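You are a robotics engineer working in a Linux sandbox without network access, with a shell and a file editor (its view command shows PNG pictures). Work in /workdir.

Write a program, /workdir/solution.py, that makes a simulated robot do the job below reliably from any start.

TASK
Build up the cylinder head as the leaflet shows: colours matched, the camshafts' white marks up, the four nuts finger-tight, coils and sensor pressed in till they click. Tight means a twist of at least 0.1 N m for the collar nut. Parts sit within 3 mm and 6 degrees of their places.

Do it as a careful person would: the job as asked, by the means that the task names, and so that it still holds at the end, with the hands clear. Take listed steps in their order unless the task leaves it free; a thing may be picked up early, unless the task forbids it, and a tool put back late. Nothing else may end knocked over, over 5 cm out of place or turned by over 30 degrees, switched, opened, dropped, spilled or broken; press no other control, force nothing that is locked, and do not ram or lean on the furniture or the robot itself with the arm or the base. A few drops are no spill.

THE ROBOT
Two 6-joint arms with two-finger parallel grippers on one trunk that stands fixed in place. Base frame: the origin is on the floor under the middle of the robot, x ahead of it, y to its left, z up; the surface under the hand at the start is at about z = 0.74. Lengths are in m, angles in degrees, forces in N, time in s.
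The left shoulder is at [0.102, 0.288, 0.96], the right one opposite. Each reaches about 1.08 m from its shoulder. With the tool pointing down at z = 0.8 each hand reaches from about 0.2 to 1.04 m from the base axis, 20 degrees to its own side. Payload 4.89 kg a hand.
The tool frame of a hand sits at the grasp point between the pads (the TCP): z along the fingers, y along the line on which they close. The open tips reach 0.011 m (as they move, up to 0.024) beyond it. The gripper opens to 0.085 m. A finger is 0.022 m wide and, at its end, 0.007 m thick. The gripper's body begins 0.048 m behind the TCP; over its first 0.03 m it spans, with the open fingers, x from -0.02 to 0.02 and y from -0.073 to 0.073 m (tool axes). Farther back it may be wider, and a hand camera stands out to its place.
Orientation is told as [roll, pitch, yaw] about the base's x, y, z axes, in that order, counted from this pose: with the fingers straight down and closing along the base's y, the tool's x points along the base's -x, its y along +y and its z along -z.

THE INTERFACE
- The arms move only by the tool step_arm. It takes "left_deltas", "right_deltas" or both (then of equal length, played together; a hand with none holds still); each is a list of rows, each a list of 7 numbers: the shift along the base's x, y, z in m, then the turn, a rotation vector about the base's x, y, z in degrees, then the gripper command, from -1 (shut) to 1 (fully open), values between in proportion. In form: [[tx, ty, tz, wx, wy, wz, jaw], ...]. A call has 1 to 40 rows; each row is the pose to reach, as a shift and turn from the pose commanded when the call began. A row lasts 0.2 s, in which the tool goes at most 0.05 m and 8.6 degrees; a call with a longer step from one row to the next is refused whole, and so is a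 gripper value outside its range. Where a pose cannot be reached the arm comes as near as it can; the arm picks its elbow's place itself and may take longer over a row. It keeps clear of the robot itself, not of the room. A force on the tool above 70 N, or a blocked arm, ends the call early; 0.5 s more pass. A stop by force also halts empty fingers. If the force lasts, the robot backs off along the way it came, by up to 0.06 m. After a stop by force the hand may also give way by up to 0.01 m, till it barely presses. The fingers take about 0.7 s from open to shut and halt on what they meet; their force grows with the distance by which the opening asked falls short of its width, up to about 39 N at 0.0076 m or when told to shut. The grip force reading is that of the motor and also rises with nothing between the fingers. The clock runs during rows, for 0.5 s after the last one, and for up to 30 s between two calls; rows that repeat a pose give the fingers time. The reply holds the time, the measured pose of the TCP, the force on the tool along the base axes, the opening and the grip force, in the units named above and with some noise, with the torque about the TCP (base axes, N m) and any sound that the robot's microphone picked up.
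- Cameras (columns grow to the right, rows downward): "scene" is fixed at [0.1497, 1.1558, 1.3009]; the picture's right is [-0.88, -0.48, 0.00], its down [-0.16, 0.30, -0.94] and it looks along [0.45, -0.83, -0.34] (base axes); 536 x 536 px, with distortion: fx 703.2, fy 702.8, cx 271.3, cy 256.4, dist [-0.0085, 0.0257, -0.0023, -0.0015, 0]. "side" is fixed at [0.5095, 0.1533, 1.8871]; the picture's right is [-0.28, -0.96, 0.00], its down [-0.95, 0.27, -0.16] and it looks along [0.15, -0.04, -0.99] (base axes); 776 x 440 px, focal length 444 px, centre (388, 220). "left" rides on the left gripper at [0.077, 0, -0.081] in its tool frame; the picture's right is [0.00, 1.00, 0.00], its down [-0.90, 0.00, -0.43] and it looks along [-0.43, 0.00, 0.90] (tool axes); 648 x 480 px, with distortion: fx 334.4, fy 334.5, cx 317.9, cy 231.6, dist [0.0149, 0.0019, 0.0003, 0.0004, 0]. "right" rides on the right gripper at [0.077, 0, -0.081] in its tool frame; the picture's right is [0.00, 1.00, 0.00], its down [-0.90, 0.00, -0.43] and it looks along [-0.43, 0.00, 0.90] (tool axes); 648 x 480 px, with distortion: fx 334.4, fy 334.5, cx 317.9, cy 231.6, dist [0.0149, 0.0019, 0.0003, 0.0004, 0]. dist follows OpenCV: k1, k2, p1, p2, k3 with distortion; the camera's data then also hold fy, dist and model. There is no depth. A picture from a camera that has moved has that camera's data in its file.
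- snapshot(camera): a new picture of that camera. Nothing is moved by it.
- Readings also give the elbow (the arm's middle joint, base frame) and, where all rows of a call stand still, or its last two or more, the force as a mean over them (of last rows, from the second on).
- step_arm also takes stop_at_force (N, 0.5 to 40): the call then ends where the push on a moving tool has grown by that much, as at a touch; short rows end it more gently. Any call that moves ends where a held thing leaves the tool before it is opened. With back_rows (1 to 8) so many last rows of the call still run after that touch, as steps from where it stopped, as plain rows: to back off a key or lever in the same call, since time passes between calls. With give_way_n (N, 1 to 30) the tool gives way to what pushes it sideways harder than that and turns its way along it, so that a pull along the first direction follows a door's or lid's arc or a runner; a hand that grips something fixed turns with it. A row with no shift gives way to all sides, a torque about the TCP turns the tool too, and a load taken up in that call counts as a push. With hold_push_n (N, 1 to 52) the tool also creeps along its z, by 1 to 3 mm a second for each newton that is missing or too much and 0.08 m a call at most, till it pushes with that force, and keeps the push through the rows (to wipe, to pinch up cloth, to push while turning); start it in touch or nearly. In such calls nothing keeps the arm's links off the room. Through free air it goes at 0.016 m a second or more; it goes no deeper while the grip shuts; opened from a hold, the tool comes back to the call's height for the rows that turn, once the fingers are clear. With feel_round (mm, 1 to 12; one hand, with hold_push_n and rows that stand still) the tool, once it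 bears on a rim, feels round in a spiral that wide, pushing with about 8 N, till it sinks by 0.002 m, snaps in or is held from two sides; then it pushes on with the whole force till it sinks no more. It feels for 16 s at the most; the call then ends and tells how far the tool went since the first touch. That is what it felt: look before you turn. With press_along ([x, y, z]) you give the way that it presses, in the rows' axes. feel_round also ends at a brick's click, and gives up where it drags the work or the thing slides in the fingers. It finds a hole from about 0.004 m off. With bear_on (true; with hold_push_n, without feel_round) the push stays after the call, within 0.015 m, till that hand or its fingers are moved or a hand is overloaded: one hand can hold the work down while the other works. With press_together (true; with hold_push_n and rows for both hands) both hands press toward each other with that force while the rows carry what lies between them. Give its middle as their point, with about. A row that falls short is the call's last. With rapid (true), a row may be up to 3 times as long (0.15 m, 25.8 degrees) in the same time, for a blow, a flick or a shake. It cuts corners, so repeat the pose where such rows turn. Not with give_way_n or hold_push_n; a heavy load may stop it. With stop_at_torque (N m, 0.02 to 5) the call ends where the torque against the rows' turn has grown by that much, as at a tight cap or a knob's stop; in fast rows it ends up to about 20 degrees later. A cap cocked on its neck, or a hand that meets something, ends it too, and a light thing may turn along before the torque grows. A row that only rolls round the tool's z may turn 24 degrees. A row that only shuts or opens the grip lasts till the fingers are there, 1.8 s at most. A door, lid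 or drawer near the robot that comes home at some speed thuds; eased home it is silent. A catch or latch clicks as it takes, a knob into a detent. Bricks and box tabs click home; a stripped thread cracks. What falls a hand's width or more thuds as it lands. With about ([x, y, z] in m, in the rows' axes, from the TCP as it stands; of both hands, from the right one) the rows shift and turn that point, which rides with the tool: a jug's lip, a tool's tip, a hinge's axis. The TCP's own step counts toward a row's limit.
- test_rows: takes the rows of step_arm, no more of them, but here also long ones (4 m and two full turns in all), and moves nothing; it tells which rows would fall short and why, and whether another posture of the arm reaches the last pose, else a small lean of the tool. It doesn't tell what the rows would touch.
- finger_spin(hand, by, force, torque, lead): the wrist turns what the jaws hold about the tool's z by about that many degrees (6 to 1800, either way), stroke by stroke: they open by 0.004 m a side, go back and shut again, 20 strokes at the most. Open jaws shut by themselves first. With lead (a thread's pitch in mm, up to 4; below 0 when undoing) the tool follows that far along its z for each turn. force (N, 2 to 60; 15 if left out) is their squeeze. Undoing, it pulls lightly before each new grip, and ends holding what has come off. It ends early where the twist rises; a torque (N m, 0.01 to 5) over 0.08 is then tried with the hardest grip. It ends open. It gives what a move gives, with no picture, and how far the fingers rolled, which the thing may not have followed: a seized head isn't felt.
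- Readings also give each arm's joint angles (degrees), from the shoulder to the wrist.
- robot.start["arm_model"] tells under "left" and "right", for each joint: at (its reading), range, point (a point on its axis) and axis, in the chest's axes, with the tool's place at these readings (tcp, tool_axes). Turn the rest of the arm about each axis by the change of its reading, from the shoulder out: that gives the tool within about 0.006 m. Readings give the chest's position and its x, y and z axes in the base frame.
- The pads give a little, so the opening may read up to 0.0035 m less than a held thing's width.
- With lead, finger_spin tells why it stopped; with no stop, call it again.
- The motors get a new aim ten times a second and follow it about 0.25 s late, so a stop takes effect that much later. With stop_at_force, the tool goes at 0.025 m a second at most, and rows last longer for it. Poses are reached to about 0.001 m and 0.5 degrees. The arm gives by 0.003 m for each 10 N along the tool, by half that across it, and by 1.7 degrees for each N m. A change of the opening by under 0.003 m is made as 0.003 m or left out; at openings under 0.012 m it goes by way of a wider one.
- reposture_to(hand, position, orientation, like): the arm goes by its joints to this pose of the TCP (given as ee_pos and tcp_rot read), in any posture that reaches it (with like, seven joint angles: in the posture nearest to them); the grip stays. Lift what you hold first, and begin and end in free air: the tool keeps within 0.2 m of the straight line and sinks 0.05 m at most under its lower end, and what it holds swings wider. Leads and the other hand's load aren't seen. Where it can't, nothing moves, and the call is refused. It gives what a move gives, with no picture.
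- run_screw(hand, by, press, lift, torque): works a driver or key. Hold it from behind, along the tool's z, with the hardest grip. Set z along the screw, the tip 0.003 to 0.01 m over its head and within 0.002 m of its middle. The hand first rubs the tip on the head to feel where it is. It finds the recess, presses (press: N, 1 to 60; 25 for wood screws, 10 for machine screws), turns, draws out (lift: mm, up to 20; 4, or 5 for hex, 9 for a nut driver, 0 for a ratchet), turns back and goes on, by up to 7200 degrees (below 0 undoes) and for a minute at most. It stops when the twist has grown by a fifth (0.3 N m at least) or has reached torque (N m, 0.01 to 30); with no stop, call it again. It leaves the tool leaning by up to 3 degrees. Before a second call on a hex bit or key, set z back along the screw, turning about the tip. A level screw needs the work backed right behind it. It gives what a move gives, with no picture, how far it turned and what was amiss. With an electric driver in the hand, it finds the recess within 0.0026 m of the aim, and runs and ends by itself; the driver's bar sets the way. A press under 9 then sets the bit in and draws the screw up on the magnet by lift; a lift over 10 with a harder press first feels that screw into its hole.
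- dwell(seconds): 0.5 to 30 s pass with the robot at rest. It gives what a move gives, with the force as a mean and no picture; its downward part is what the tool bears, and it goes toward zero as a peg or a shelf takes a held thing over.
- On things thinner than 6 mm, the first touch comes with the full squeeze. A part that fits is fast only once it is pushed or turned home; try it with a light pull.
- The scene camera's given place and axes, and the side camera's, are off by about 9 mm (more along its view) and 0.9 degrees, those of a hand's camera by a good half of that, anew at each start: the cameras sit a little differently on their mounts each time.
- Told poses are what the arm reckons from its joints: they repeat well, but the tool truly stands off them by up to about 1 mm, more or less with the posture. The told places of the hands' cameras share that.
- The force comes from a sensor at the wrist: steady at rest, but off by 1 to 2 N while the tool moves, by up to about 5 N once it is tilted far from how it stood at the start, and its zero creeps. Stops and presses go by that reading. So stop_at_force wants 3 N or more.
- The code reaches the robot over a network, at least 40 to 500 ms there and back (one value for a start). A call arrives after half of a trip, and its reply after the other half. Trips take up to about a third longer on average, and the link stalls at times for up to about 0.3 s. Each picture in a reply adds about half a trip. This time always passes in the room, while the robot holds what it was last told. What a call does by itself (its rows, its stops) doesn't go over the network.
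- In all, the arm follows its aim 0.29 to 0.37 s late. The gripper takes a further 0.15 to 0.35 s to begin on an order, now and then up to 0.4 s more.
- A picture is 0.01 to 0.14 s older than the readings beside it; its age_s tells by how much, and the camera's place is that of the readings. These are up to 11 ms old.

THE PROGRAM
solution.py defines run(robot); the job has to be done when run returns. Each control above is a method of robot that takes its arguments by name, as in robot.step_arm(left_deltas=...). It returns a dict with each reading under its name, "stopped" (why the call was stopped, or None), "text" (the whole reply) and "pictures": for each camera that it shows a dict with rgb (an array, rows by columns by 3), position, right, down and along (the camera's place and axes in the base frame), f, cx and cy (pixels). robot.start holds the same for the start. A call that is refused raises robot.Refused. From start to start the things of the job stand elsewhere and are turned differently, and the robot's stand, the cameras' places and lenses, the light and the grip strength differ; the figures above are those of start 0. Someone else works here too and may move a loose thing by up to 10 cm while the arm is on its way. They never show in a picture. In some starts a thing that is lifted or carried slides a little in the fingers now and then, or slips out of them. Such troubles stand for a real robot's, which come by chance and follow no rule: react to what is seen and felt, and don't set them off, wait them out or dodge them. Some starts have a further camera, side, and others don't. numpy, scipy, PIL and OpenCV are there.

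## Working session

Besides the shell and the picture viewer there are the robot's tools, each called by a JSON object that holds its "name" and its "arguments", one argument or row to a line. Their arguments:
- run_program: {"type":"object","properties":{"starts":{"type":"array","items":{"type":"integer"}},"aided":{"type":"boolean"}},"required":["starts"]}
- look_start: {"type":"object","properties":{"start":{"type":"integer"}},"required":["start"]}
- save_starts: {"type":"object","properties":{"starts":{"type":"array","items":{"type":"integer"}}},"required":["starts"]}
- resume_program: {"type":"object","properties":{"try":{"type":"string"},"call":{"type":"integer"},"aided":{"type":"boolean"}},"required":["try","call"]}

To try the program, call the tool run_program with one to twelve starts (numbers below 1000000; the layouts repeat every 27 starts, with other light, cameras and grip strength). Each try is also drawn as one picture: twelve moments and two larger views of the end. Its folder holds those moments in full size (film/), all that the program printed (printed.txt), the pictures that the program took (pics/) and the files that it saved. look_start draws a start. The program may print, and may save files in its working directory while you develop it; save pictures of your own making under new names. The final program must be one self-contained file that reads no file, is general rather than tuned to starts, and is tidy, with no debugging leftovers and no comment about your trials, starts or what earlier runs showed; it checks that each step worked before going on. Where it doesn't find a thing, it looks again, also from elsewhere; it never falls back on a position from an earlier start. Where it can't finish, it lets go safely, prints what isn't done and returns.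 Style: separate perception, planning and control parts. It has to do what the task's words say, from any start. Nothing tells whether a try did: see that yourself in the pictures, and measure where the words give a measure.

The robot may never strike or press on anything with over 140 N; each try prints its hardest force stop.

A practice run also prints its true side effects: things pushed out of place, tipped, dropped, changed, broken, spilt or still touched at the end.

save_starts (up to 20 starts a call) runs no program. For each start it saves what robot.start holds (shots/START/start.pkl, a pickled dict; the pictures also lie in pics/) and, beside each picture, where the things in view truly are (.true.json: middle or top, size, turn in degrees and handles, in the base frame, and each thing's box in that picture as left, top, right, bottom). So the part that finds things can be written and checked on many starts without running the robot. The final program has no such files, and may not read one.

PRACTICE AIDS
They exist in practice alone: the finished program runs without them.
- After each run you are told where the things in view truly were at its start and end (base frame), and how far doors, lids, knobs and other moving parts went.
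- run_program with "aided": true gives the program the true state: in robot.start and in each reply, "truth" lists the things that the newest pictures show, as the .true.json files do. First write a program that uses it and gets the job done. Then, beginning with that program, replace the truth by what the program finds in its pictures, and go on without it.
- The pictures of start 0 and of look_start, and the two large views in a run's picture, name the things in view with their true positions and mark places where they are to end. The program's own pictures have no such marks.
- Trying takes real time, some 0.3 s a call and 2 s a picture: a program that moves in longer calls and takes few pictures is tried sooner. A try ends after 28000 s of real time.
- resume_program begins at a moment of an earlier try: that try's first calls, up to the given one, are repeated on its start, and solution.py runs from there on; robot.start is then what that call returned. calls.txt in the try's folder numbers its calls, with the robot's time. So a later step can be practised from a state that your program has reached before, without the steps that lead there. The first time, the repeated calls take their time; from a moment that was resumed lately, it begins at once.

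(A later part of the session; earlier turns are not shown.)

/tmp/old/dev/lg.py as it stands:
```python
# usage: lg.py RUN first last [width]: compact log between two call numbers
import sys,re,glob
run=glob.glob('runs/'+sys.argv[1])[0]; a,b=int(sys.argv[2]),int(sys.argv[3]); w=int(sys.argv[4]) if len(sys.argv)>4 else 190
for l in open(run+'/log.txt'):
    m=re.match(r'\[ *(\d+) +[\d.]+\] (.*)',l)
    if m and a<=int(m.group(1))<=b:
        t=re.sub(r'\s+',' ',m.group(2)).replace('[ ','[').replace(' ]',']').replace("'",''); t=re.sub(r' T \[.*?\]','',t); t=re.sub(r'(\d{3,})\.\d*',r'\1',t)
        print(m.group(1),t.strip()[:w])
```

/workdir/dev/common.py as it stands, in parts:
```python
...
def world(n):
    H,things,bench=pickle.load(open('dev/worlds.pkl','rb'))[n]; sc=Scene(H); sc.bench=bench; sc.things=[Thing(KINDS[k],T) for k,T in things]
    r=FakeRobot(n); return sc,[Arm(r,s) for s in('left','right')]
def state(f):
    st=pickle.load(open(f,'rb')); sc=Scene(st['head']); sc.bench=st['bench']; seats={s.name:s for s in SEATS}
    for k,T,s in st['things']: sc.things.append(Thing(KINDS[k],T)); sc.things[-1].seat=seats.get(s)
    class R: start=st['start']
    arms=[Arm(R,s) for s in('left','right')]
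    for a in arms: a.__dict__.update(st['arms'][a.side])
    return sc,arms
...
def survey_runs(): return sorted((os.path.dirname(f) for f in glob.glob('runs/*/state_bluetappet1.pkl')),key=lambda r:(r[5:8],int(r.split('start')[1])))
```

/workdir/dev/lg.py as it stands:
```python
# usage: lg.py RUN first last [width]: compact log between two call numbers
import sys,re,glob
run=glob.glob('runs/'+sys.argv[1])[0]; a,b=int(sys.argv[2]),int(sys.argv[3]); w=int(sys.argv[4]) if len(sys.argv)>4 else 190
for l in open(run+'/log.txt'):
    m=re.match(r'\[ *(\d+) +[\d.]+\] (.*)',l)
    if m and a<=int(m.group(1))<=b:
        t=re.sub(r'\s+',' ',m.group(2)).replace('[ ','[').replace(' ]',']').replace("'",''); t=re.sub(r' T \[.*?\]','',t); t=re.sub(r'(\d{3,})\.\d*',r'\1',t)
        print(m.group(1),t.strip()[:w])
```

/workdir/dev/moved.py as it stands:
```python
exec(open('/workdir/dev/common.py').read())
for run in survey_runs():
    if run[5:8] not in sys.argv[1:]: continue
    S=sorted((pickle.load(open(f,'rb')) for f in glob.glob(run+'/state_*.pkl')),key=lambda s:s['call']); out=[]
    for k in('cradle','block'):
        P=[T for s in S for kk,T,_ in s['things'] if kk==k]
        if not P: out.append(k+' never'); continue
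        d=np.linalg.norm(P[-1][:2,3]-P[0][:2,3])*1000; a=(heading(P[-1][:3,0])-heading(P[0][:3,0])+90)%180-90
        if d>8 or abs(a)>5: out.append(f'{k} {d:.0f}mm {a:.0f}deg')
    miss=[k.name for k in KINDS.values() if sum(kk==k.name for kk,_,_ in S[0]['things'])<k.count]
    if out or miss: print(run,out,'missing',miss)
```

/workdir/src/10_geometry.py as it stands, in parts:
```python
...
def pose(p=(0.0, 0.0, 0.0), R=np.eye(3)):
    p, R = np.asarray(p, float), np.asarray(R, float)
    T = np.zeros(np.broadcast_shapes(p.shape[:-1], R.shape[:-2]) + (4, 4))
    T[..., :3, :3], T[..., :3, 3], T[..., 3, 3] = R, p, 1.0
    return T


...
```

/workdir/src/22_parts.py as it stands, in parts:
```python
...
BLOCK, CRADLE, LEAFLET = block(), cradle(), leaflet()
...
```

{"name": "run_program", "arguments": {
  "starts": [220,223,224,225,226,227,228,229,230,231,232,233]
}}

```text
start 220: the program ran to its end; ended at 1839 s after 514 calls; force stops 0; side effects: none; picture: runs/027_start220/film.png
truly, at the start (base frame, m): red-dot tappet middle [0.76, 0.087, 0.752], turned -107.0 degrees; red-dot tappet middle [0.662, 0.041, 0.752], turned -46.0 degrees; red-dot tappet middle [0.796, -0.237, 0.752], turned 75.0 degrees; red-dot tappet middle [0.922, -0.017, 0.752], turned 170.0 degrees; red-band camshaft middle [0.851, 0.18, 0.771], turned -96.0 degrees; blue-dot tappet middle [0.75, 0.183, 0.752], turned -132.0 degrees; blue-dot tappet middle [1.032, 0.171, 0.752], turned 66.0 degrees; blue-dot tappet middle [0.658, 0.22, 0.752], turned 25.0 degrees; blue-dot tappet middle [0.651, 0.147, 0.752], turned -104.0 degrees; blue-band camshaft middle [0.923, 0.172, 0.771], turned -96.0 degrees; bearing bridge middle [0.902, -0.235, 0.75], turned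 172.0 degrees; bearing bridge middle [1.018, -0.219, 0.75], turned 151.0 degrees; collar nut middle [0.634, -0.174, 0.747], turned -14.0 degrees; collar nut middle [0.627, -0.063, 0.747], turned -93.0 degrees; collar nut middle [0.777, -0.46, 0.747], turned 29.0 degrees; collar nut middle [0.719, -0.492, 0.747], turned -115.0 degrees
truly, at the end (base frame, m): red-dot tappet middle [0.779, -0.013, 0.803], turned -72.0 degrees; red-dot tappet middle [0.779, -0.047, 0.803], turned -15.0 degrees; red-dot tappet middle [0.779, -0.137, 0.803], turned 160.0 degrees; red-dot tappet middle [0.779, -0.103, 0.803], turned -129.0 degrees; red-band camshaft middle [0.779, -0.083, 0.829], turned -90.0 degrees; blue-dot tappet middle [0.851, -0.013, 0.803], turned 140.0 degrees; blue-dot tappet middle [0.851, -0.103, 0.803], turned 94.0 degrees; blue-dot tappet middle [0.851, -0.047, 0.803], turned 38.0 degrees; blue-dot tappet middle [0.851, -0.137, 0.803], turned -44.0 degrees; blue-band camshaft middle [0.851, -0.083, 0.829], turned -90.0 degrees; bearing bridge middle [0.815, 0.015, 0.839], turned 90.0 degrees; bearing bridge middle [0.815, -0.165, 0.839], turned 90.0 degrees; collar nut middle [0.755, 0.015, 0.856], turned -19.0 degrees; collar nut middle [0.875, 0.015, 0.856], turned -82.0 degrees; collar nut middle [0.875, -0.165, 0.856], turned 92.0 degrees; collar nut middle [0.755, -0.165, 0.856], turned -95.0 degrees
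The cylinder head is built up.

start 223: the program ran to its end; ended at 1685 s after 516 calls; force stops 0; side effects: none; picture: runs/027_start223/film.png
truly, at the start (base frame, m): red-dot tappet middle [0.59, 0.007, 0.752], turned -151.0 degrees; red-dot tappet middle [0.592, 0.105, 0.752], turned 127.0 degrees; red-dot tappet middle [0.975, 0.016, 0.752], turned 130.0 degrees; red-dot tappet middle [0.613, 0.29, 0.752], turned -55.0 degrees; red-band camshaft middle [0.78, 0.179, 0.771], turned -77.0 degrees; blue-dot tappet middle [0.666, 0.077, 0.752], turned 112.0 degrees; blue-dot tappet middle [0.62, 0.232, 0.752], turned 126.0 degrees; blue-dot tappet middle [0.921, -0.02, 0.752], turned 28.0 degrees; blue-dot tappet middle [0.647, 0.158, 0.752], turned -79.0 degrees; blue-band camshaft middle [0.85, 0.196, 0.771], turned -77.0 degrees; bearing bridge middle [0.641, -0.401, 0.75], turned 158.0 degrees; bearing bridge middle [0.922, -0.141, 0.75], turned -81.0 degrees; collar nut middle [0.603, -0.058, 0.747], turned -38.0 degrees; collar nut middle [0.826, -0.494, 0.747], turned 123.0 degrees; collar nut middle [1.036, -0.433, 0.747], turned -73.0 degrees; collar nut middle [0.804, -0.278, 0.747], turned -29.0 degrees
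truly, at the end (base frame, m): red-dot tappet middle [0.729, -0.013, 0.803], turned -94.0 degrees; red-dot tappet middle [0.729, -0.137, 0.803], turned -167.0 degrees; red-dot tappet middle [0.729, -0.103, 0.803], turned 162.0 degrees; red-dot tappet middle [0.729, -0.047, 0.803], turned -36.0 degrees; red-band camshaft middle [0.729, -0.083, 0.829], turned -90.0 degrees; blue-dot tappet middle [0.801, -0.137, 0.803], turned 140.0 degrees; blue-dot tappet middle [0.801, -0.103, 0.803], turned 149.0 degrees; blue-dot tappet middle [0.801, -0.013, 0.803], turned 95.0 degrees; blue-dot tappet middle [0.801, -0.047, 0.803], turned -21.0 degrees; blue-band camshaft middle [0.801, -0.083, 0.829], turned -90.0 degrees; bearing bridge middle [0.765, -0.165, 0.839], turned 90.0 degrees; bearing bridge middle [0.766, 0.015, 0.839], turned -90.0 degrees; collar nut middle [0.825, 0.015, 0.856], turned -88.0 degrees; collar nut middle [0.825, -0.165, 0.856], turned 155.0 degrees; collar nut middle [0.705, -0.165, 0.856], turned -79.0 degrees; collar nut middle [0.705, 0.015, 0.856], turned -18.0 degrees
The cylinder head is built up.

start 224: the program ran to its end; ended at 1869 s after 548 calls; force stops 0; side effects: none; picture: runs/027_start224/film.png
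truly, at the start (base frame, m): red-dot tappet middle [0.67, 0.284, 0.752], turned 86.0 degrees; red-dot tappet middle [0.573, -0.092, 0.752], turned 176.0 degrees; red-dot tappet middle [0.594, 0.036, 0.752], turned -135.0 degrees; red-dot tappet middle [0.594, 0.253, 0.752], turned 70.0 degrees; red-band camshaft middle [0.779, 0.242, 0.771], turned -91.0 degrees; blue-dot tappet middle [0.659, 0.111, 0.752], turned -69.0 degrees; blue-dot tappet middle [0.949, 0.107, 0.752], turned 131.0 degrees; blue-dot tappet middle [0.701, 0.216, 0.752], turned -130.0 degrees; blue-dot tappet middle [0.626, -0.043, 0.752], turned -51.0 degrees; blue-band camshaft middle [0.942, 0.272, 0.759], turned 88.0 degrees; bearing bridge middle [0.648, -0.152, 0.75], turned -19.0 degrees; bearing bridge middle [0.945, -0.117, 0.75], turned 117.0 degrees; collar nut middle [0.923, 0.029, 0.747], turned 179.0 degrees; collar nut middle [0.761, -0.28, 0.747], turned -163.0 degrees; collar nut middle [0.613, -0.278, 0.747], turned -126.0 degrees; collar nut middle [0.584, -0.212, 0.747], turned -33.0 degrees
truly, at the end (base frame, m): red-dot tappet middle [0.729, 0.003, 0.803], turned 25.0 degrees; red-dot tappet middle [0.729, -0.087, 0.803], turned -109.0 degrees; red-dot tappet middle [0.729, 0.037, 0.803], turned -78.0 degrees; red-dot tappet middle [0.729, -0.053, 0.803], turned 82.0 degrees; red-band camshaft middle [0.729, -0.034, 0.829], turned -90.0 degrees; blue-dot tappet middle [0.801, -0.087, 0.803], turned 17.0 degrees; blue-dot tappet middle [0.801, 0.003, 0.803], turned 83.0 degrees; blue-dot tappet middle [0.801, -0.053, 0.803], turned 179.0 degrees; blue-dot tappet middle [0.801, 0.037, 0.803], turned 48.0 degrees; blue-band camshaft middle [0.801, -0.034, 0.829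], turned -90.0 degrees; bearing bridge middle [0.765, 0.065, 0.839], turned -90.0 degrees; bearing bridge middle [0.765, -0.115, 0.839], turned 90.0 degrees; collar nut middle [0.825, 0.065, 0.856], turned 124.0 degrees; collar nut middle [0.705, 0.065, 0.856], turned -137.0 degrees; collar nut middle [0.705, -0.115, 0.856], turned -124.0 degrees; collar nut middle [0.825, -0.115, 0.856], turned -25.0 degrees
The cylinder head is built up.

start 225: the program ran to its end; ended at 1696 s after 482 calls; force stops 0; side effects: none; picture: runs/027_start225/film.png
truly, at the start (base frame, m): red-dot tappet middle [0.587, 0.41, 0.752], turned 161.0 degrees; red-dot tappet middle [0.604, 0.05, 0.752], turned 9.0 degrees; red-dot tappet middle [0.664, 0.314, 0.752], turned -147.0 degrees; red-dot tappet middle [0.529, 0.155, 0.752], turned 53.0 degrees; red-band camshaft middle [0.913, 0.269, 0.759], turned -92.0 degrees; blue-dot tappet middle [0.526, 0.026, 0.752], turned 130.0 degrees; blue-dot tappet middle [0.586, 0.177, 0.752], turned -160.0 degrees; blue-dot tappet middle [0.671, 0.366, 0.752], turned 134.0 degrees; blue-dot tappet middle [0.899, -0.069, 0.752], turned -156.0 degrees; blue-band camshaft middle [0.825, 0.273, 0.771], turned -92.0 degrees; bearing bridge middle [0.873, -0.185, 0.75], turned 90.0 degrees; bearing bridge middle [0.846, 0.038, 0.75], turned -170.0 degrees; collar nut middle [0.714, -0.221, 0.747], turned 125.0 degrees; collar nut middle [0.719, -0.366, 0.747], turned 98.0 degrees; collar nut middle [0.655, -0.411, 0.747], turned 60.0 degrees; collar nut middle [0.768, -0.164, 0.747], turned 113.0 degrees
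truly, at the end (base frame, m): red-dot tappet middle [0.679, -0.003, 0.803], turned 89.0 degrees; red-dot tappet middle [0.679, 0.087, 0.803], turned -85.0 degrees; red-dot tappet middle [0.679, 0.053, 0.803], turned 149.0 degrees; red-dot tappet middle [0.679, -0.037, 0.803], turned -12.0 degrees; red-band camshaft middle [0.679, 0.017, 0.829], turned -90.0 degrees; blue-dot tappet middle [0.751, 0.087, 0.803], turned 69.0 degrees; blue-dot tappet middle [0.751, -0.037, 0.803], turned 117.0 degrees; blue-dot tappet middle [0.751, -0.003, 0.803], turned 58.0 degrees; blue-dot tappet middle [0.751, 0.053, 0.803], turned -116.0 degrees; blue-band camshaft middle [0.751, 0.016, 0.829], turned -90.0 degrees; bearing bridge middle [0.716, -0.065, 0.839], turned 90.0 degrees; bearing bridge middle [0.715, 0.115, 0.839], turned -90.0 degrees; collar nut middle [0.655, 0.115, 0.856], turned 133.0 degrees; collar nut middle [0.775, -0.065, 0.856], turned 96.0 degrees; collar nut middle [0.655, -0.065, 0.856], turned 89.0 degrees; collar nut middle [0.775, 0.115, 0.856], turned 126.0 degrees
The cylinder head is built up.

start 226: the program ran to its end; ended at 1674 s after 525 calls; force stops 0; side effects: none; picture: runs/027_start226/film.png
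truly, at the start (base frame, m): red-dot tappet middle [0.638, -0.138, 0.752], turned -131.0 degrees; red-dot tappet middle [0.592, -0.33, 0.752], turned 116.0 degrees; red-dot tappet middle [0.524, -0.346, 0.752], turned -35.0 degrees; red-dot tappet middle [0.662, -0.389, 0.752], turned 66.0 degrees; red-band camshaft middle [0.819, -0.4, 0.771], turned -136.0 degrees; blue-dot tappet middle [0.829, -0.26, 0.752], turned 165.0 degrees; blue-dot tappet middle [0.692, -0.197, 0.752], turned 84.0 degrees; blue-dot tappet middle [0.752, -0.553, 0.752], turned -133.0 degrees; blue-dot tappet middle [0.741, -0.606, 0.752], turned 132.0 degrees; blue-band camshaft middle [0.749, -0.239, 0.759], turned 42.0 degrees; bearing bridge middle [0.393, -0.522, 0.75], turned -61.0 degrees; bearing bridge middle [0.537, -0.722, 0.75], turned -73.0 degrees; collar nut middle [0.689, -0.553, 0.747], turned -96.0 degrees; collar nut middle [0.287, -0.786, 0.747], turned 54.0 degrees; collar nut middle [0.468, -0.418, 0.747], turned -48.0 degrees; collar nut middle [0.193, -0.621, 0.747], turned 14.0 degrees
truly, at the end (base frame, m): red-dot tappet middle [0.514, -0.518, 0.803], turned -131.0 degrees; red-dot tappet middle [0.553, -0.478, 0.803], turned 133.0 degrees; red-dot tappet middle [0.489, -0.542, 0.803], turned 21.0 degrees; red-dot tappet middle [0.577, -0.454, 0.803], turned 122.0 degrees; red-band camshaft middle [0.528, -0.503, 0.829], turned -135.0 degrees; blue-dot tappet middle [0.565, -0.568, 0.803], turned 177.0 degrees; blue-dot tappet middle [0.604, -0.529, 0.803], turned 81.0 degrees; blue-dot tappet middle [0.628, -0.505, 0.803], turned -73.0 degrees; blue-dot tappet middle [0.54, -0.593, 0.803], turned -158.0 degrees; blue-band camshaft middle [0.578, -0.555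, 0.829], turned -135.0 degrees; bearing bridge middle [0.495, -0.587, 0.839], turned -135.0 degrees; bearing bridge middle [0.623, -0.46, 0.839], turned -135.0 degrees; collar nut middle [0.665, -0.502, 0.856], turned -84.0 degrees; collar nut middle [0.538, -0.629, 0.856], turned 109.0 degrees; collar nut middle [0.58, -0.417, 0.856], turned -62.0 degrees; collar nut middle [0.453, -0.544, 0.856], turned 42.0 degrees
The cylinder head is built up.

start 227: the program ran to its end; ended at 1786 s after 533 calls; force stops 0; side effects: none; picture: runs/027_start227/film.png
truly, at the start (base frame, m): red-dot tappet middle [0.618, 0.139, 0.752], turned -130.0 degrees; red-dot tappet middle [0.617, 0.083, 0.752], turned 83.0 degrees; red-dot tappet middle [0.638, 0.407, 0.752], turned 70.0 degrees; red-dot tappet middle [0.9, 0.022, 0.752], turned 83.0 degrees; red-band camshaft middle [0.778, 0.316, 0.771], turned -97.0 degrees; blue-dot tappet middle [0.619, 0.295, 0.752], turned 87.0 degrees; blue-dot tappet middle [0.623, 0.208, 0.752], turned -116.0 degrees; blue-dot tappet middle [0.605, 0.342, 0.752], turned 103.0 degrees; blue-dot tappet middle [0.838, -0.014, 0.752], turned 179.0 degrees; blue-band camshaft middle [0.85, 0.307, 0.771], turned -97.0 degrees; bearing bridge middle [0.763, -0.158, 0.75], turned -92.0 degrees; bearing bridge middle [0.839, -0.231, 0.75], turned -86.0 degrees; collar nut middle [0.539, -0.316, 0.747], turned -34.0 degrees; collar nut middle [0.594, -0.339, 0.747], turned 149.0 degrees; collar nut middle [0.542, 0.032, 0.747], turned -28.0 degrees; collar nut middle [0.536, -0.02, 0.747], turned -114.0 degrees
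truly, at the end (base frame, m): red-dot tappet middle [0.679, 0.087, 0.803], turned 161.0 degrees; red-dot tappet middle [0.679, -0.003, 0.803], turned 30.0 degrees; red-dot tappet middle [0.679, 0.053, 0.803], turned 4.0 degrees; red-dot tappet middle [0.679, -0.037, 0.803], turned 16.0 degrees; red-band camshaft middle [0.679, 0.017, 0.829], turned -90.0 degrees; blue-dot tappet middle [0.751, 0.053, 0.803], turned 58.0 degrees; blue-dot tappet middle [0.751, -0.037, 0.803], turned 167.0 degrees; blue-dot tappet middle [0.751, -0.003, 0.803], turned 43.0 degrees; blue-dot tappet middle [0.751, 0.087, 0.803], turned 101.0 degrees; blue-band camshaft middle [0.751, 0.017, 0.829], turned -90.0 degrees; bearing bridge middle [0.715, 0.115, 0.839], turned -90.0 degrees; bearing bridge middle [0.716, -0.065, 0.839], turned -90.0 degrees; collar nut middle [0.775, -0.065, 0.856], turned -8.0 degrees; collar nut middle [0.655, -0.065, 0.856], turned 162.0 degrees; collar nut middle [0.775, 0.115, 0.856], turned -24.0 degrees; collar nut middle [0.655, 0.115, 0.856], turned -123.0 degrees
The cylinder head is built up.

start 228: the program ran to its end; ended at 1896 s after 539 calls; force stops 0; side effects: none; picture: runs/027_start228/film.png
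truly, at the start (base frame, m): red-dot tappet middle [0.911, -0.012, 0.752], turned 169.0 degrees; red-dot tappet middle [0.673, 0.271, 0.752], turned -6.0 degrees; red-dot tappet middle [0.661, 0.154, 0.752], turned -166.0 degrees; red-dot tappet middle [0.621, 0.256, 0.752], turned -29.0 degrees; red-band camshaft middle [0.804, 0.242, 0.771], turned -90.0 degrees; blue-dot tappet middle [0.712, 0.365, 0.752], turned -20.0 degrees; blue-dot tappet middle [0.967, 0.049, 0.752], turned -32.0 degrees; blue-dot tappet middle [0.936, -0.073, 0.752], turned 135.0 degrees; blue-dot tappet middle [0.957, 0.189, 0.752], turned -50.0 degrees; blue-band camshaft middle [0.876, 0.242, 0.771], turned -90.0 degrees; bearing bridge middle [0.629, 0.017, 0.75], turned 11.0 degrees; bearing bridge middle [0.645, -0.44, 0.75], turned 83.0 degrees; collar nut middle [0.632, -0.128, 0.747], turned -66.0 degrees; collar nut middle [0.749, -0.197, 0.747], turned 30.0 degrees; collar nut middle [0.827, -0.236, 0.747], turned -172.0 degrees; collar nut middle [0.622, -0.202, 0.747], turned -113.0 degrees
truly, at the end (base frame, m): red-dot tappet middle [0.729, 0.037, 0.803], turned -123.0 degrees; red-dot tappet middle [0.729, 0.003, 0.803], turned -52.0 degrees; red-dot tappet middle [0.729, -0.087, 0.803], turned 110.0 degrees; red-dot tappet middle [0.729, -0.053, 0.803], turned -81.0 degrees; red-band camshaft middle [0.729, -0.034, 0.829], turned -90.0 degrees; blue-dot tappet middle [0.801, 0.003, 0.803], turned -128.0 degrees; blue-dot tappet middle [0.801, -0.053, 0.803], turned -56.0 degrees; blue-dot tappet middle [0.801, 0.037, 0.803], turned -179.0 degrees; blue-dot tappet middle [0.801, -0.087, 0.803], turned -76.0 degrees; blue-band camshaft middle [0.801, -0.034,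 0.829], turned -90.0 degrees; bearing bridge middle [0.765, 0.064, 0.839], turned 90.0 degrees; bearing bridge middle [0.765, -0.115, 0.839], turned 90.0 degrees; collar nut middle [0.825, 0.065, 0.856], turned -62.0 degrees; collar nut middle [0.705, 0.065, 0.856], turned -17.0 degrees; collar nut middle [0.825, -0.115, 0.856], turned -176.0 degrees; collar nut middle [0.705, -0.115, 0.856], turned -123.0 degrees
The cylinder head is built up.

start 229: the program ran to its end; ended at 1657 s after 473 calls; force stops 0; side effects: none; picture: runs/027_start229/film.png
truly, at the start (base frame, m): red-dot tappet middle [0.617, 0.249, 0.752], turned 73.0 degrees; red-dot tappet middle [0.52, 0.267, 0.752], turned -56.0 degrees; red-dot tappet middle [0.524, 0.105, 0.752], turned 33.0 degrees; red-dot tappet middle [0.814, -0.072, 0.752], turned -117.0 degrees; red-band camshaft middle [0.746, 0.282, 0.771], turned -108.0 degrees; blue-dot tappet middle [0.618, 0.388, 0.752], turned -170.0 degrees; blue-dot tappet middle [0.586, 0.14, 0.752], turned 50.0 degrees; blue-dot tappet middle [0.549, 0.204, 0.752], turned -53.0 degrees; blue-dot tappet middle [0.589, 0.08, 0.752], turned 159.0 degrees; blue-band camshaft middle [0.865, 0.242, 0.759], turned -104.0 degrees; bearing bridge middle [0.875, -0.028, 0.75], turned 171.0 degrees; bearing bridge middle [0.573, -0.046, 0.75], turned -141.0 degrees; collar nut middle [0.69, -0.362, 0.747], turned -58.0 degrees; collar nut middle [0.652, -0.127, 0.747], turned -100.0 degrees; collar nut middle [0.622, -0.204, 0.747], turned 100.0 degrees; collar nut middle [0.886, -0.265, 0.747], turned 92.0 degrees
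truly, at the end (base frame, m): red-dot tappet middle [0.679, 0.053, 0.803], turned 90.0 degrees; red-dot tappet middle [0.679, -0.003, 0.803], turned -38.0 degrees; red-dot tappet middle [0.679, -0.037, 0.803], turned 79.0 degrees; red-dot tappet middle [0.679, 0.087, 0.803], turned 170.0 degrees; red-band camshaft middle [0.679, 0.017, 0.829], turned -90.0 degrees; blue-dot tappet middle [0.751, -0.003, 0.803], turned 109.0 degrees; blue-dot tappet middle [0.751, -0.037, 0.803], turned 112.0 degrees; blue-dot tappet middle [0.751, 0.053, 0.803], turned -40.0 degrees; blue-dot tappet middle [0.751, 0.087, 0.803], turned -128.0 degrees; blue-band camshaft middle [0.751, 0.017, 0.829], turned -90.0 degrees; bearing bridge middle [0.715, -0.065, 0.839], turned 90.0 degrees; bearing bridge middle [0.715, 0.115, 0.839], turned -90.0 degrees; collar nut middle [0.655, -0.065, 0.856], turned -45.0 degrees; collar nut middle [0.775, 0.115, 0.856], turned -52.0 degrees; collar nut middle [0.655, 0.115, 0.856], turned 103.0 degrees; collar nut middle [0.775, -0.065, 0.856], turned 96.0 degrees
The cylinder head is built up.

start 230: the program ran to its end; ended at 1874 s after 548 calls; force stops 0; side effects: none; picture: runs/027_start230/film.png
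truly, at the start (base frame, m): red-dot tappet middle [0.611, 0.288, 0.752], turned -168.0 degrees; red-dot tappet middle [0.699, 0.405, 0.752], turned -15.0 degrees; red-dot tappet middle [0.669, 0.361, 0.752], turned -97.0 degrees; red-dot tappet middle [0.782, -0.151, 0.752], turned 98.0 degrees; red-band camshaft middle [0.834, 0.284, 0.771], turned -86.0 degrees; blue-dot tappet middle [0.72, 0.292, 0.752], turned -49.0 degrees; blue-dot tappet middle [0.676, 0.085, 0.752], turned -18.0 degrees; blue-dot tappet middle [0.666, 0.154, 0.752], turned 79.0 degrees; blue-dot tappet middle [0.719, 0.188, 0.752], turned -43.0 degrees; blue-band camshaft middle [0.987, 0.24, 0.759], turned 80.0 degrees; bearing bridge middle [0.927, -0.102, 0.75], turned 104.0 degrees; bearing bridge middle [0.878, -0.207, 0.75], turned -81.0 degrees; collar nut middle [0.721, -0.239, 0.747], turned -28.0 degrees; collar nut middle [0.682, -0.254, 0.747], turned 20.0 degrees; collar nut middle [0.698, -0.049, 0.747], turned 132.0 degrees; collar nut middle [1.112, -0.323, 0.747], turned 71.0 degrees
truly, at the end (base frame, m): red-dot tappet middle [0.779, -0.037, 0.803], turned 100.0 degrees; red-dot tappet middle [0.779, -0.003, 0.803], turned -90.0 degrees; red-dot tappet middle [0.779, 0.053, 0.803], turned -161.0 degrees; red-dot tappet middle [0.779, 0.087, 0.803], turned -175.0 degrees; red-band camshaft middle [0.779, 0.017, 0.829], turned -90.0 degrees; blue-dot tappet middle [0.851, -0.003, 0.803], turned -112.0 degrees; blue-dot tappet middle [0.851, 0.087, 0.803], turned -83.0 degrees; blue-dot tappet middle [0.851, 0.053, 0.803], turned 25.0 degrees; blue-dot tappet middle [0.851, -0.037, 0.803], turned 5.0 degrees; blue-band camshaft middle [0.851, 0.017, 0.829], turned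 -90.0 degrees; bearing bridge middle [0.815, 0.115, 0.839], turned 90.0 degrees; bearing bridge middle [0.815, -0.065, 0.839], turned -90.0 degrees; collar nut middle [0.755, 0.115, 0.856], turned -17.0 degrees; collar nut middle [0.875, -0.065, 0.856], turned 34.0 degrees; collar nut middle [0.875, 0.115, 0.856], turned -85.0 degrees; collar nut middle [0.755, -0.065, 0.856], turned 104.0 degrees
The cylinder head is built up.

start 231: the program ran to its end; ended at 1812 s after 509 calls; force stops 0; side effects: none; picture: runs/027_start231/film.png
truly, at the start (base frame, m): red-dot tappet middle [0.645, 0.299, 0.752], turned 101.0 degrees; red-dot tappet middle [0.704, 0.147, 0.752], turned -136.0 degrees; red-dot tappet middle [0.616, 0.15, 0.752], turned -60.0 degrees; red-dot tappet middle [0.695, -0.032, 0.752], turned -172.0 degrees; red-band camshaft middle [0.745, 0.308, 0.759], turned 81.0 degrees; blue-dot tappet middle [0.66, 0.223, 0.752], turned -90.0 degrees; blue-dot tappet middle [0.639, 0.367, 0.752], turned 144.0 degrees; blue-dot tappet middle [1.005, 0.339, 0.752], turned 11.0 degrees; blue-dot tappet middle [0.681, 0.088, 0.752], turned 147.0 degrees; blue-band camshaft middle [0.926, 0.292, 0.771], turned -90.0 degrees; bearing bridge middle [0.951, 0.005, 0.75], turned -16.0 degrees; bearing bridge middle [0.663, -0.178, 0.75], turned 13.0 degrees; collar nut middle [0.72, -0.092, 0.747], turned 46.0 degrees; collar nut middle [0.632, -0.013, 0.747], turned 131.0 degrees; collar nut middle [0.737, -0.333, 0.747], turned 121.0 degrees; collar nut middle [0.863, -0.304, 0.747], turned -9.0 degrees
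truly, at the end (base frame, m): red-dot tappet middle [0.779, -0.003, 0.803], turned 39.0 degrees; red-dot tappet middle [0.779, -0.037, 0.803], turned 128.0 degrees; red-dot tappet middle [0.779, 0.053, 0.803], turned -100.0 degrees; red-dot tappet middle [0.779, 0.087, 0.803], turned 95.0 degrees; red-band camshaft middle [0.779, 0.016, 0.829], turned -90.0 degrees; blue-dot tappet middle [0.851, -0.037, 0.803], turned -33.0 degrees; blue-dot tappet middle [0.851, -0.003, 0.803], turned 70.0 degrees; blue-dot tappet middle [0.851, 0.053, 0.803], turned -46.0 degrees; blue-dot tappet middle [0.851, 0.087, 0.803], turned 69.0 degrees; blue-band camshaft middle [0.851, 0.017, 0.829], turned -90.0 degrees; bearing bridge middle [0.815, -0.065, 0.839], turned 90.0 degrees; bearing bridge middle [0.815, 0.115, 0.839], turned 90.0 degrees; collar nut middle [0.875, 0.115, 0.856], turned 157.0 degrees; collar nut middle [0.755, 0.115, 0.856], turned -33.0 degrees; collar nut middle [0.755, -0.065, 0.856], turned 116.0 degrees; collar nut middle [0.875, -0.065, 0.856], turned -33.0 degrees
The cylinder head is built up.

start 232: the program ran to its end; ended at 1811 s after 509 calls; force stops 0; side effects: none; picture: runs/027_start232/film.png
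truly, at the start (base frame, m): red-dot tappet middle [0.573, 0.107, 0.752], turned 75.0 degrees; red-dot tappet middle [0.63, 0.179, 0.752], turned -104.0 degrees; red-dot tappet middle [0.54, 0.205, 0.752], turned -50.0 degrees; red-dot tappet middle [0.62, -0.136, 0.752], turned -66.0 degrees; red-band camshaft middle [0.584, 0.454, 0.759], turned -131.0 degrees; blue-dot tappet middle [0.555, 0.299, 0.752], turned 159.0 degrees; blue-dot tappet middle [0.952, 0.12, 0.752], turned -42.0 degrees; blue-dot tappet middle [0.844, 0.106, 0.752], turned -76.0 degrees; blue-dot tappet middle [0.553, -0.075, 0.752], turned 140.0 degrees; blue-band camshaft middle [0.817, 0.304, 0.771], turned -99.0 degrees; bearing bridge middle [0.673, -0.195, 0.75], turned -97.0 degrees; bearing bridge middle [0.818, -0.382, 0.75], turned 101.0 degrees; collar nut middle [0.841, 0.042, 0.747], turned 130.0 degrees; collar nut middle [0.545, -0.23, 0.747], turned 91.0 degrees; collar nut middle [0.895, -0.177, 0.747], turned 20.0 degrees; collar nut middle [0.605, -0.051, 0.747], turned 112.0 degrees
truly, at the end (base frame, m): red-dot tappet middle [0.679, 0.087, 0.803], turned 10.0 degrees; red-dot tappet middle [0.679, -0.037, 0.803], turned -167.0 degrees; red-dot tappet middle [0.679, -0.003, 0.803], turned -105.0 degrees; red-dot tappet middle [0.679, 0.053, 0.803], turned -81.0 degrees; red-band camshaft middle [0.679, 0.017, 0.829], turned -90.0 degrees; blue-dot tappet middle [0.751, -0.003, 0.803], turned 99.0 degrees; blue-dot tappet middle [0.751, 0.053, 0.803], turned -82.0 degrees; blue-dot tappet middle [0.751, 0.087, 0.803], turned -156.0 degrees; blue-dot tappet middle [0.751, -0.037, 0.803], turned 84.0 degrees; blue-band camshaft middle [0.751, 0.017, 0.829], turned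 -90.0 degrees; bearing bridge middle [0.715, 0.115, 0.839], turned -90.0 degrees; bearing bridge middle [0.715, -0.066, 0.839], turned -90.0 degrees; collar nut middle [0.775, 0.115, 0.856], turned 111.0 degrees; collar nut middle [0.655, -0.065, 0.856], turned 87.0 degrees; collar nut middle [0.775, -0.065, 0.856], turned 22.0 degrees; collar nut middle [0.655, 0.115, 0.856], turned -109.0 degrees
The cylinder head is built up.

start 233: the program ran to its end; ended at 2016 s after 558 calls; force stops 0; side effects: none; picture: runs/027_start233/film.png
truly, at the start (base frame, m): red-dot tappet middle [0.432, 0.04, 0.752], turned 175.0 degrees; red-dot tappet middle [0.322, -0.084, 0.752], turned 158.0 degrees; red-dot tappet middle [0.326, -0.233, 0.752], turned 49.0 degrees; red-dot tappet middle [0.33, 0.053, 0.752], turned 80.0 degrees; red-band camshaft middle [0.504, 0.042, 0.771], turned -90.0 degrees; blue-dot tappet middle [0.371, -0.002, 0.752], turned -90.0 degrees; blue-dot tappet middle [0.699, 0.03, 0.752], turned -78.0 degrees; blue-dot tappet middle [0.309, 0.112, 0.752], turned -77.0 degrees; blue-dot tappet middle [0.383, 0.179, 0.752], turned -63.0 degrees; blue-band camshaft middle [0.576, 0.042, 0.771], turned -90.0 degrees; bearing bridge middle [0.434, -0.435, 0.75], turned 74.0 degrees; bearing bridge middle [0.468, -0.64, 0.75], turned -117.0 degrees; collar nut middle [0.352, -0.666, 0.747], turned -88.0 degrees; collar nut middle [0.31, -0.513, 0.747], turned 48.0 degrees; collar nut middle [0.643, -0.301, 0.747], turned -152.0 degrees; collar nut middle [0.472, -0.364, 0.747], turned 166.0 degrees
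truly, at the end (base frame, m): red-dot tappet middle [0.429, -0.197, 0.803], turned -169.0 degrees; red-dot tappet middle [0.429, -0.287, 0.803], turned 39.0 degrees; red-dot tappet middle [0.429, -0.163, 0.803], turned 7.0 degrees; red-dot tappet middle [0.429, -0.253, 0.803], turned 99.0 degrees; red-band camshaft middle [0.429, -0.233, 0.829], turned -90.0 degrees; blue-dot tappet middle [0.501, -0.163, 0.803], turned -41.0 degrees; blue-dot tappet middle [0.501, -0.287, 0.803], turned 165.0 degrees; blue-dot tappet middle [0.501, -0.197, 0.803], turned -60.0 degrees; blue-dot tappet middle [0.501, -0.253, 0.803], turned -50.0 degrees; blue-band camshaft middle [0.501, -0.233, 0.829], turned -90.0 degrees; bearing bridge middle [0.465, -0.135, 0.839], turned 90.0 degrees; bearing bridge middle [0.465, -0.315, 0.839], turned -90.0 degrees; collar nut middle [0.525, -0.315, 0.856], turned -28.0 degrees; collar nut middle [0.405, -0.315, 0.856], turned 54.0 degrees; collar nut middle [0.405, -0.135, 0.856], turned -154.0 degrees; collar nut middle [0.525, -0.135, 0.856], turned -86.0 degrees
The cylinder head is built up.
```

```bash
cd /workdir; python3 dev/sum.py 027 | grep -v '^$' | cut -c1-230; python3 dev/moved.py 027; cat dev/ends.py; python3 dev/ends.py 027
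```

```text
===== 027_start220 layout 4
 #red tappet 1: <147> FOUND red tappet [745 -253 752] [-0.01 0.01 1.] 0.84 stage 0
 #bridge 2: <326> FELT ROUND [-0.06 -0.3 0.96] [0.4 -0.5 0.6] True
 #coil 2: <514> real time 1583 cpu 125
===== 027_start223 layout 7
 #blue tappet 3: <96> FOUND blue tappet [658 214 751] [0.01 -0.01 1.] 0.88 stage 0 <108> SLID [0.1 -0.07 2.94 0.29 2.05 -0.01]
 #blue tappet 4: <133> FELT ROUND [-0.88 -0.01 0.62] [0.9 0.2 0.5] True
 #nut 3: <357> SLID [-0.3 -0.11 -3.33 -0.1 2.72 0.06] <363> FELT ROUND [-1.36 -0.29 8.66] [0. -0.4 0.8] True
 #coil 2: <516> real time 1519 cpu 95
===== 027_start224 layout 8
 #blue tappet 1: <62> FOUND blue tappet [625 -108 752] [0. -0.01 1.] 0.78 stage 0
 #blue tappet 2: <99> FOUND blue tappet [659 109 751] [0.03 -0.01 1.] 0.82 stage 0
 #red tappet 4: <234> FOUND red tappet [594 252 751] [0.02 0.01 1.] 0.68 stage 1
 #red camshaft: <292> FOUND bridge [945 -118 749] [0.02 -0. 1.] 0.79 stage 0
 #coil 2: <525> SLID [0.31 0.34 0.23 0.65 -0.99 0.15] <533> FELT ROUND [0.93 -0.57 1.82] [-1.1 -1.6 2.3] True <548> real time 1654 cpu 159
===== 027_start225 layout 9
 #bridge 1: <248> FELT ROUND [0.12 0.16 0.57] [-0.9 -0.3 -0.3] True
 #coil 2: <482> real time 1513 cpu 86
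===== 027_start226 layout 10
 #nut 1: <299> FELT ROUND [0.1 0.17 8.53] [-0.3 -0.2 0.8] True
 #nut 2: <317> FOUND nut [467 -417 747] [0. -0. 1.] 0.88 stage 0
 #nut 3: <352> FELT ROUND [-3.37 1.49 6.94] [0.6 0.4 0.9] True
 #coil 2: <525> real time 1505 cpu 98
===== 027_start227 layout 11
 #blue camshaft: <291> TRUE UP 3.1552293826124664 stroke 3.2 opening 0.0234 leans [15. 11]
 #nut 3: <364> FOUND nut [538 -316 746] [-0. -0. 1.] 0.92 stage 0
 #coil 2: <533> real time 1573 cpu 112
===== 027_start228 layout 12
 #blue tappet 2: <79> FOUND blue tappet [966 89 751] [-0. -0.06 1.] 0.77 stage 0
 #nut 4: <381> FOUND nut [621 -202 746] [0.01 -0.01 1.] 0.91 stage 0
 #coil 2: <539> real time 1614 cpu 112
===== 027_start229 layout 13
 #coil 1: <405> FELT ROUND [0.8 -2.42 3.94] [-0.1 -0.8 1.7] True
 #coil 2: <473> real time 1449 cpu 83
===== 027_start230 layout 14
 #blue tappet 1: <57> SLIP <69> FOUND blue tappet [677 94 751] [-0. -0. 1.] 0.82 stage 0
 #blue tappet 3: <122> FELT ROUND [-0.48 0.34 0.16] [-0.4 -0.3 1.2] True
 #red tappet 1: <159> FELT ROUND [-0.33 -0.68 0.02] [0.3 1.2 1.3] True
 #coil 2: <548> real time 1656 cpu 134
===== 027_start231 layout 15
 #coil 2: <509> real time 1571 cpu 114
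===== 027_start232 layout 16
 #nut 3: <344> FELT ROUND [0.61 0.07 8.73] [-0.3 -0.7 1.1] True
 #coil 2: <509> real time 1615 cpu 103
===== 027_start233 layout 17
 #blue tappet 4: <162> FOUND blue tappet [382 178 751] [0.01 -0. 1.] 0.87 stage 0
 #sensor: <465> FELT ROUND [0.53 -0.92 1.19] [-1.5 -0.7 3.] True
 #coil 2: <558> real time 1718 cpu 151
# usage: ends.py RUN : the last hand picture of each run, side by side
exec(open('dev/common.py').read())
ims=[]
for run in sorted(glob.glob('runs/'+sys.argv[1]+'*'),key=lambda r:int(r.split('start')[1])):
    f=sorted(glob.glob(run+'/pics/*.png'),key=lambda f:int(os.path.basename(f).split('_')[0]))[-int(sys.argv[2]) if len(sys.argv)>2 else -2]
    im=np.ascontiguousarray(cv2.imread(f)[30:370,110:540,::-1]); cv2.putText(im,run.split('start')[1],(3,16),0,0.6,(255,255,0),2); ims.append(im)
sheet(ims,4,'pics/a.png')
```

View /workdir/pics/a.png

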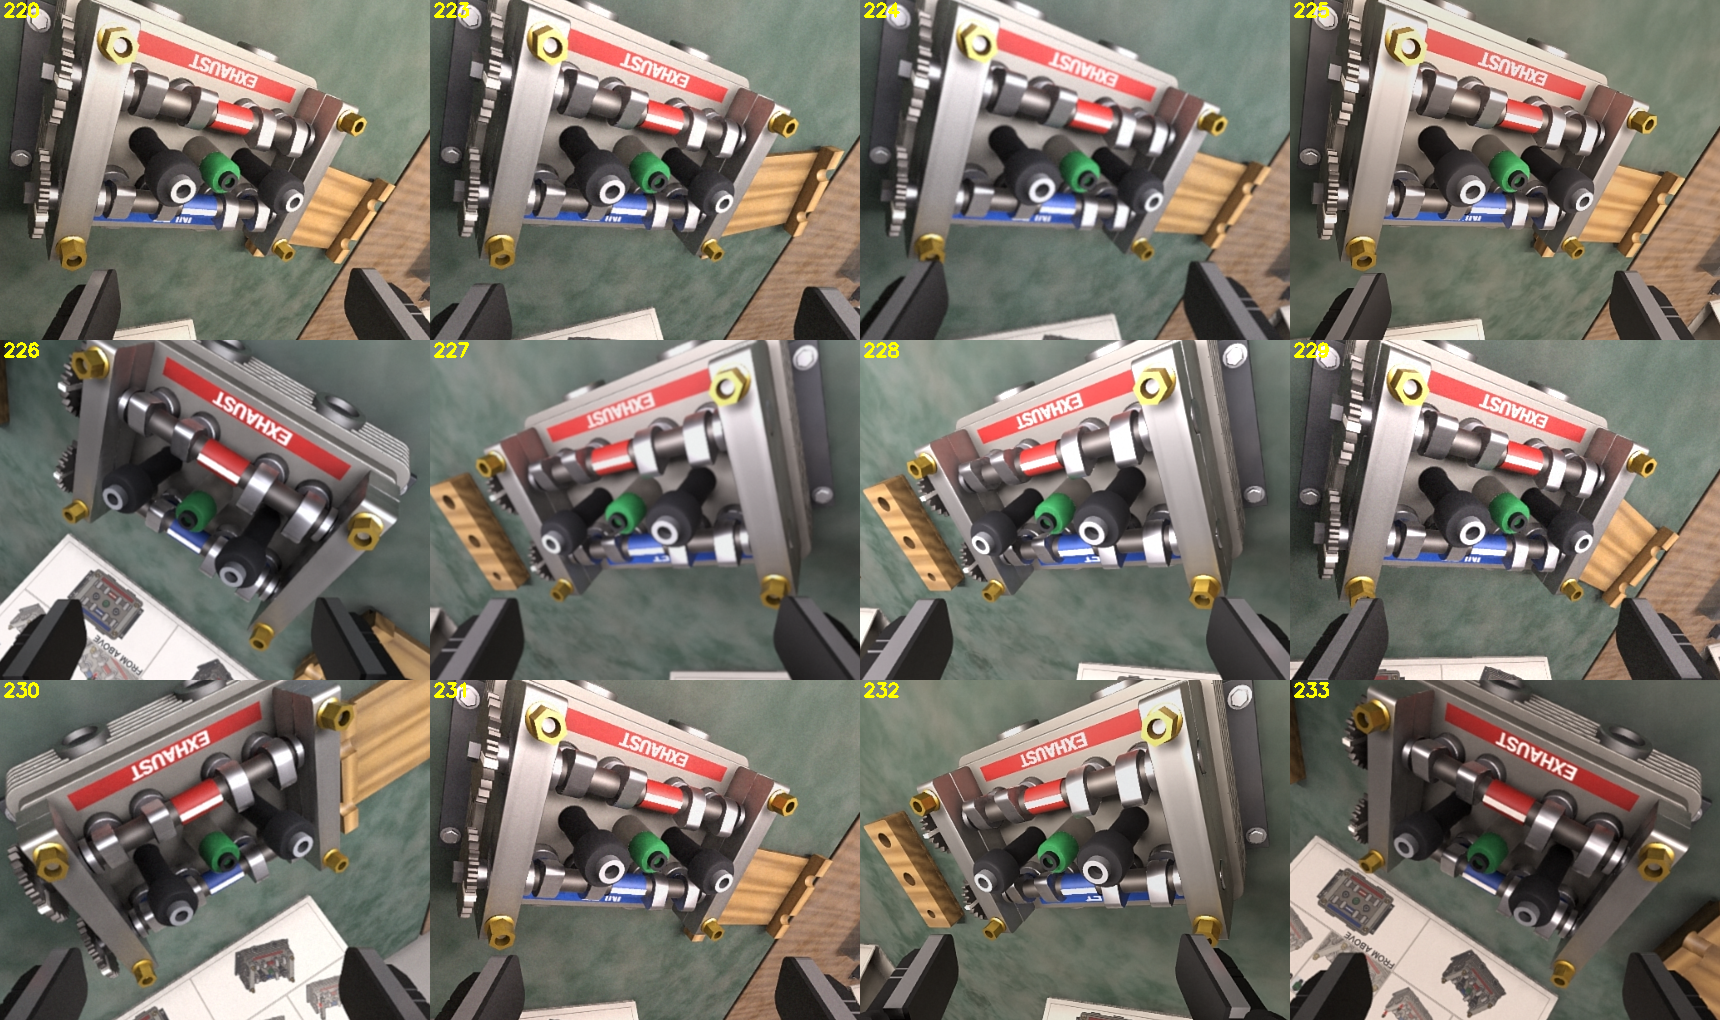

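```bash
cd /workdir && python3 dev/lg.py 027_start224 45 66 150 | grep -v '^[0-9]* \. look'| head -30; echo; python3 dev/lg.py 027_start224 205 236 150 | grep -v '^[0-9]* \. ' | head -30;  python3 dev/lg.py 027_start224 270 294 150 | grep -v '^[0-9]* \. ' | head -30
```

```text
45 found all head [764 -25.9 805] [array([0.1 , -0.63, 0.63]), array([-0.1 , 0.63, -0.63])]
45 #### STATE before blue tappet 1 call 45 real 140
46 . l 24 [328 688 1180] [-0.2 0. 45.2] F [0.2 -0.3 -0.1] w 85.1 0.0
47 . r 23 [636 -9.1 841] [-11. 9. 39.1] F [-0.2 -0.1 -0.4] w 85.1 0.0
48 track blue tappet 1 0.87 62 [1.42 -0.21 0. -0.03 -0.07 -0.81]
48 inspected blue tappet [625 -43.47 752] [0. 0. 1.]
48 == blue tappet 1 right cost 0.5 final True lean 0 0 to [0. 0. 1.]
49 . r 1 [636 -9.4 841] [-10.9 9. 39.1] F [0. 0. -0.6] w 44.5 0.0
50 . r 5 [625 -42.9 809] [0. 0. 28.9] F [0.1 0.3 0.] w 44.5 0.0
51 track blue tappet 1 0.04 62 [1.42 1.54 -0. -0.01 0.01 0.17]
52 . r 1 [625 -42.8 809] [0. -0.2 28.9] F [-0.4 0.1 0.] w 85.1 0.1
53 . r 5 [647 -17.2 920] [-5.9 12.4 19.5] F [-0.4 -0.6 -0.8] w 85.1 0.1
55 . r 8 [590 -78. 916] [1.4 -13.7 39.8] F [0.1 0. 0.5] w 85.1 0.2
57 . r 13 [657 -80.4 916] [8.2 -11.5 99.2] F [-1.1 -0.7 0.1] w 85.1 0.0
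58 CANDIDATE blue tappet [625 -109 751] [-0.03 -0. 1.] 0.7
59 . r 8 [585 -126 836] [-27.2 -7. 121] F [0.1 -0.2 1.2] w 85.1 0.1
61 . r 13 [642 -69.7 838] [25.6 -11.5 157] F [-0.4 -1. -0.9] w 85.1 0.0
62 track blue tappet 2 0.83 124 [-0.29 0.46 0.96 0.96 1.38 -1.5]
62 FOUND blue tappet [625 -108 752] [0. -0.01 1.] 0.78 stage 0
62 TROUBLE a blue tappet was not where it had been
63 . r 32 [655 -127 910] [6.4 11.9 -10.5] F [-0.3 -0.5 0.9] w 85.1 0.1
64 . r 6 [656 -130 840] [6.2 12.6 -19.2] F [-0.3 -1. 0.9] w 85.1 0.1
65 track blue tappet 1 0.98 62 [-0.24 -0.11 -0.01 0.09 -0.23 1.01]
65 inspected blue tappet [624 -108 752] [-0. -0.01 1.]
65 == blue tappet 1 right cost 0.6 final True lean 1 0 to [0. 0. 1.]
66 . r 1 [656 -130 840] [6.2 12.6 -19.2] F [-0.2 -0.9 0.9] w 44.1 0.2

206 lowered [0.25 -0.01 -0.4] [-0.9 -0.6 5.8]
209 sits red tappet 3 1 0.78 54 28 [10] [0.58 0.34 0.62 -1.41 -0.56 0.]
209 #### STATE before red tappet 4 call 209 real 459
214 track red tappet 2 0.43 25 [-2.67 1.52 -0. -0. -0. 2.8]
220 CANDIDATE red tappet [942 215 777] [-1. -0. 0.09] 0.39
224 track red tappet 2 0.25 94 [1.51 -1.71 0.72 2.27 -0.05 -6.75]
230 CANDIDATE red tappet [593 254 752] [0.08 -0.07 -0.99] 0.79
234 track red tappet 2 0.75 97 [1.04 -2.07 -1.04 2.17 -6.21 5.75]
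234 FOUND red tappet [594 252 751] [0.02 0.01 1.] 0.68 stage 1
234 TROUBLE a red tappet was not where it had been
270 in hand [0.17 0.13 0.22 -0.01 -0.27 -0.06] q 0.48 103 24 wide [-1.27 0.16 2.07 -0.03 -1. 0.08] 0.54 105 31
270 head seen off by [0.11 0.29 0.29]
272 lowered [0.12 -0.52 0.14] [-0.5 -0.8 -1.9]
275 sits blue camshaft 1 0.54 131 38 [6] [0.34 -0.49 0.12 -0.05 -0. -0.36]
275 roll 1.1130535196720697
275 #### STATE before red camshaft call 275 real 686
280 track red camshaft 2 0.52 350 [-0.66 -0.34 0.05 -1.02 0.05 0.06]
280 ends 1.0 -1.0
280 inspected red camshaft [779 243 771] [1. 0. -0.]
288 CANDIDATE bridge [944 -118 749] [0.02 0.01 1.] 0.7
292 track bridge 2 0.87 172 [0.5 -0.14 0.05 -0.64 0.14 0.31]
292 FOUND bridge [945 -118 749] [0.02 -0. 1.] 0.79 stage 0
292 TROUBLE a bridge was not where it had been
```

```bash
cd /workdir && cat > dev/t_survey_truth.py <<'E'
exec(open('/workdir/dev/common.py').read())
for run in survey_runs():
    if run[5:8] not in sys.argv[1:]: continue
    n=int(run.split('start')[1])%27; sc,arms=state(run+'/state_bluetappet1.pkl'); W,_=world(n); o=[]
    for t in sc.things:
        if t.kind is LEAFLET: continue
        d=min(np.linalg.norm(t.middle-w.middle) for w in W.things if w.kind is t.kind) if any(w.kind is t.kind for w in W.things) else 9
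        if d>0.008: o.append((t.kind.name,(t.middle*1000).round().tolist(),round(d*1000),t.pose[2,:3].round(1).tolist()))
    if o: print(run[5:],'L',n,o)
E
python3 dev/t_survey_truth.py 024 025 026 027
```

```text
025_start202 L 13 [('coil', [725.0, -420.0, 753.0], 273, [1.0, 0.0, 0.1])]
025_start204 L 15 [('blue camshaft', [926.0, 305.0, 774.0], 11, [1.0, 0.1, 0.0]), ('red camshaft', [743.0, 294.0, 760.0], 12, [0.9, 0.3, -0.1])]
025_start212 L 23 [('red camshaft', [851.0, 309.0, 788.0], 17, [1.0, 0.0, 0.1])]
027_start224 L 8 [('red tappet', [958.0, 351.0, 753.0], 296, [1.0, 0.0, 0.0])]
027_start226 L 10 [('red tappet', [638.0, -138.0, 752.0], 197, [-0.0, 0.0, 1.0])]
027_start228 L 12 [('red camshaft', [801.0, 234.0, 784.0], 18, [1.0, -0.0, 0.0])]
027_start229 L 13 [('coil', [725.0, -420.0, 752.0], 273, [1.0, -0.0, 0.0])]
```

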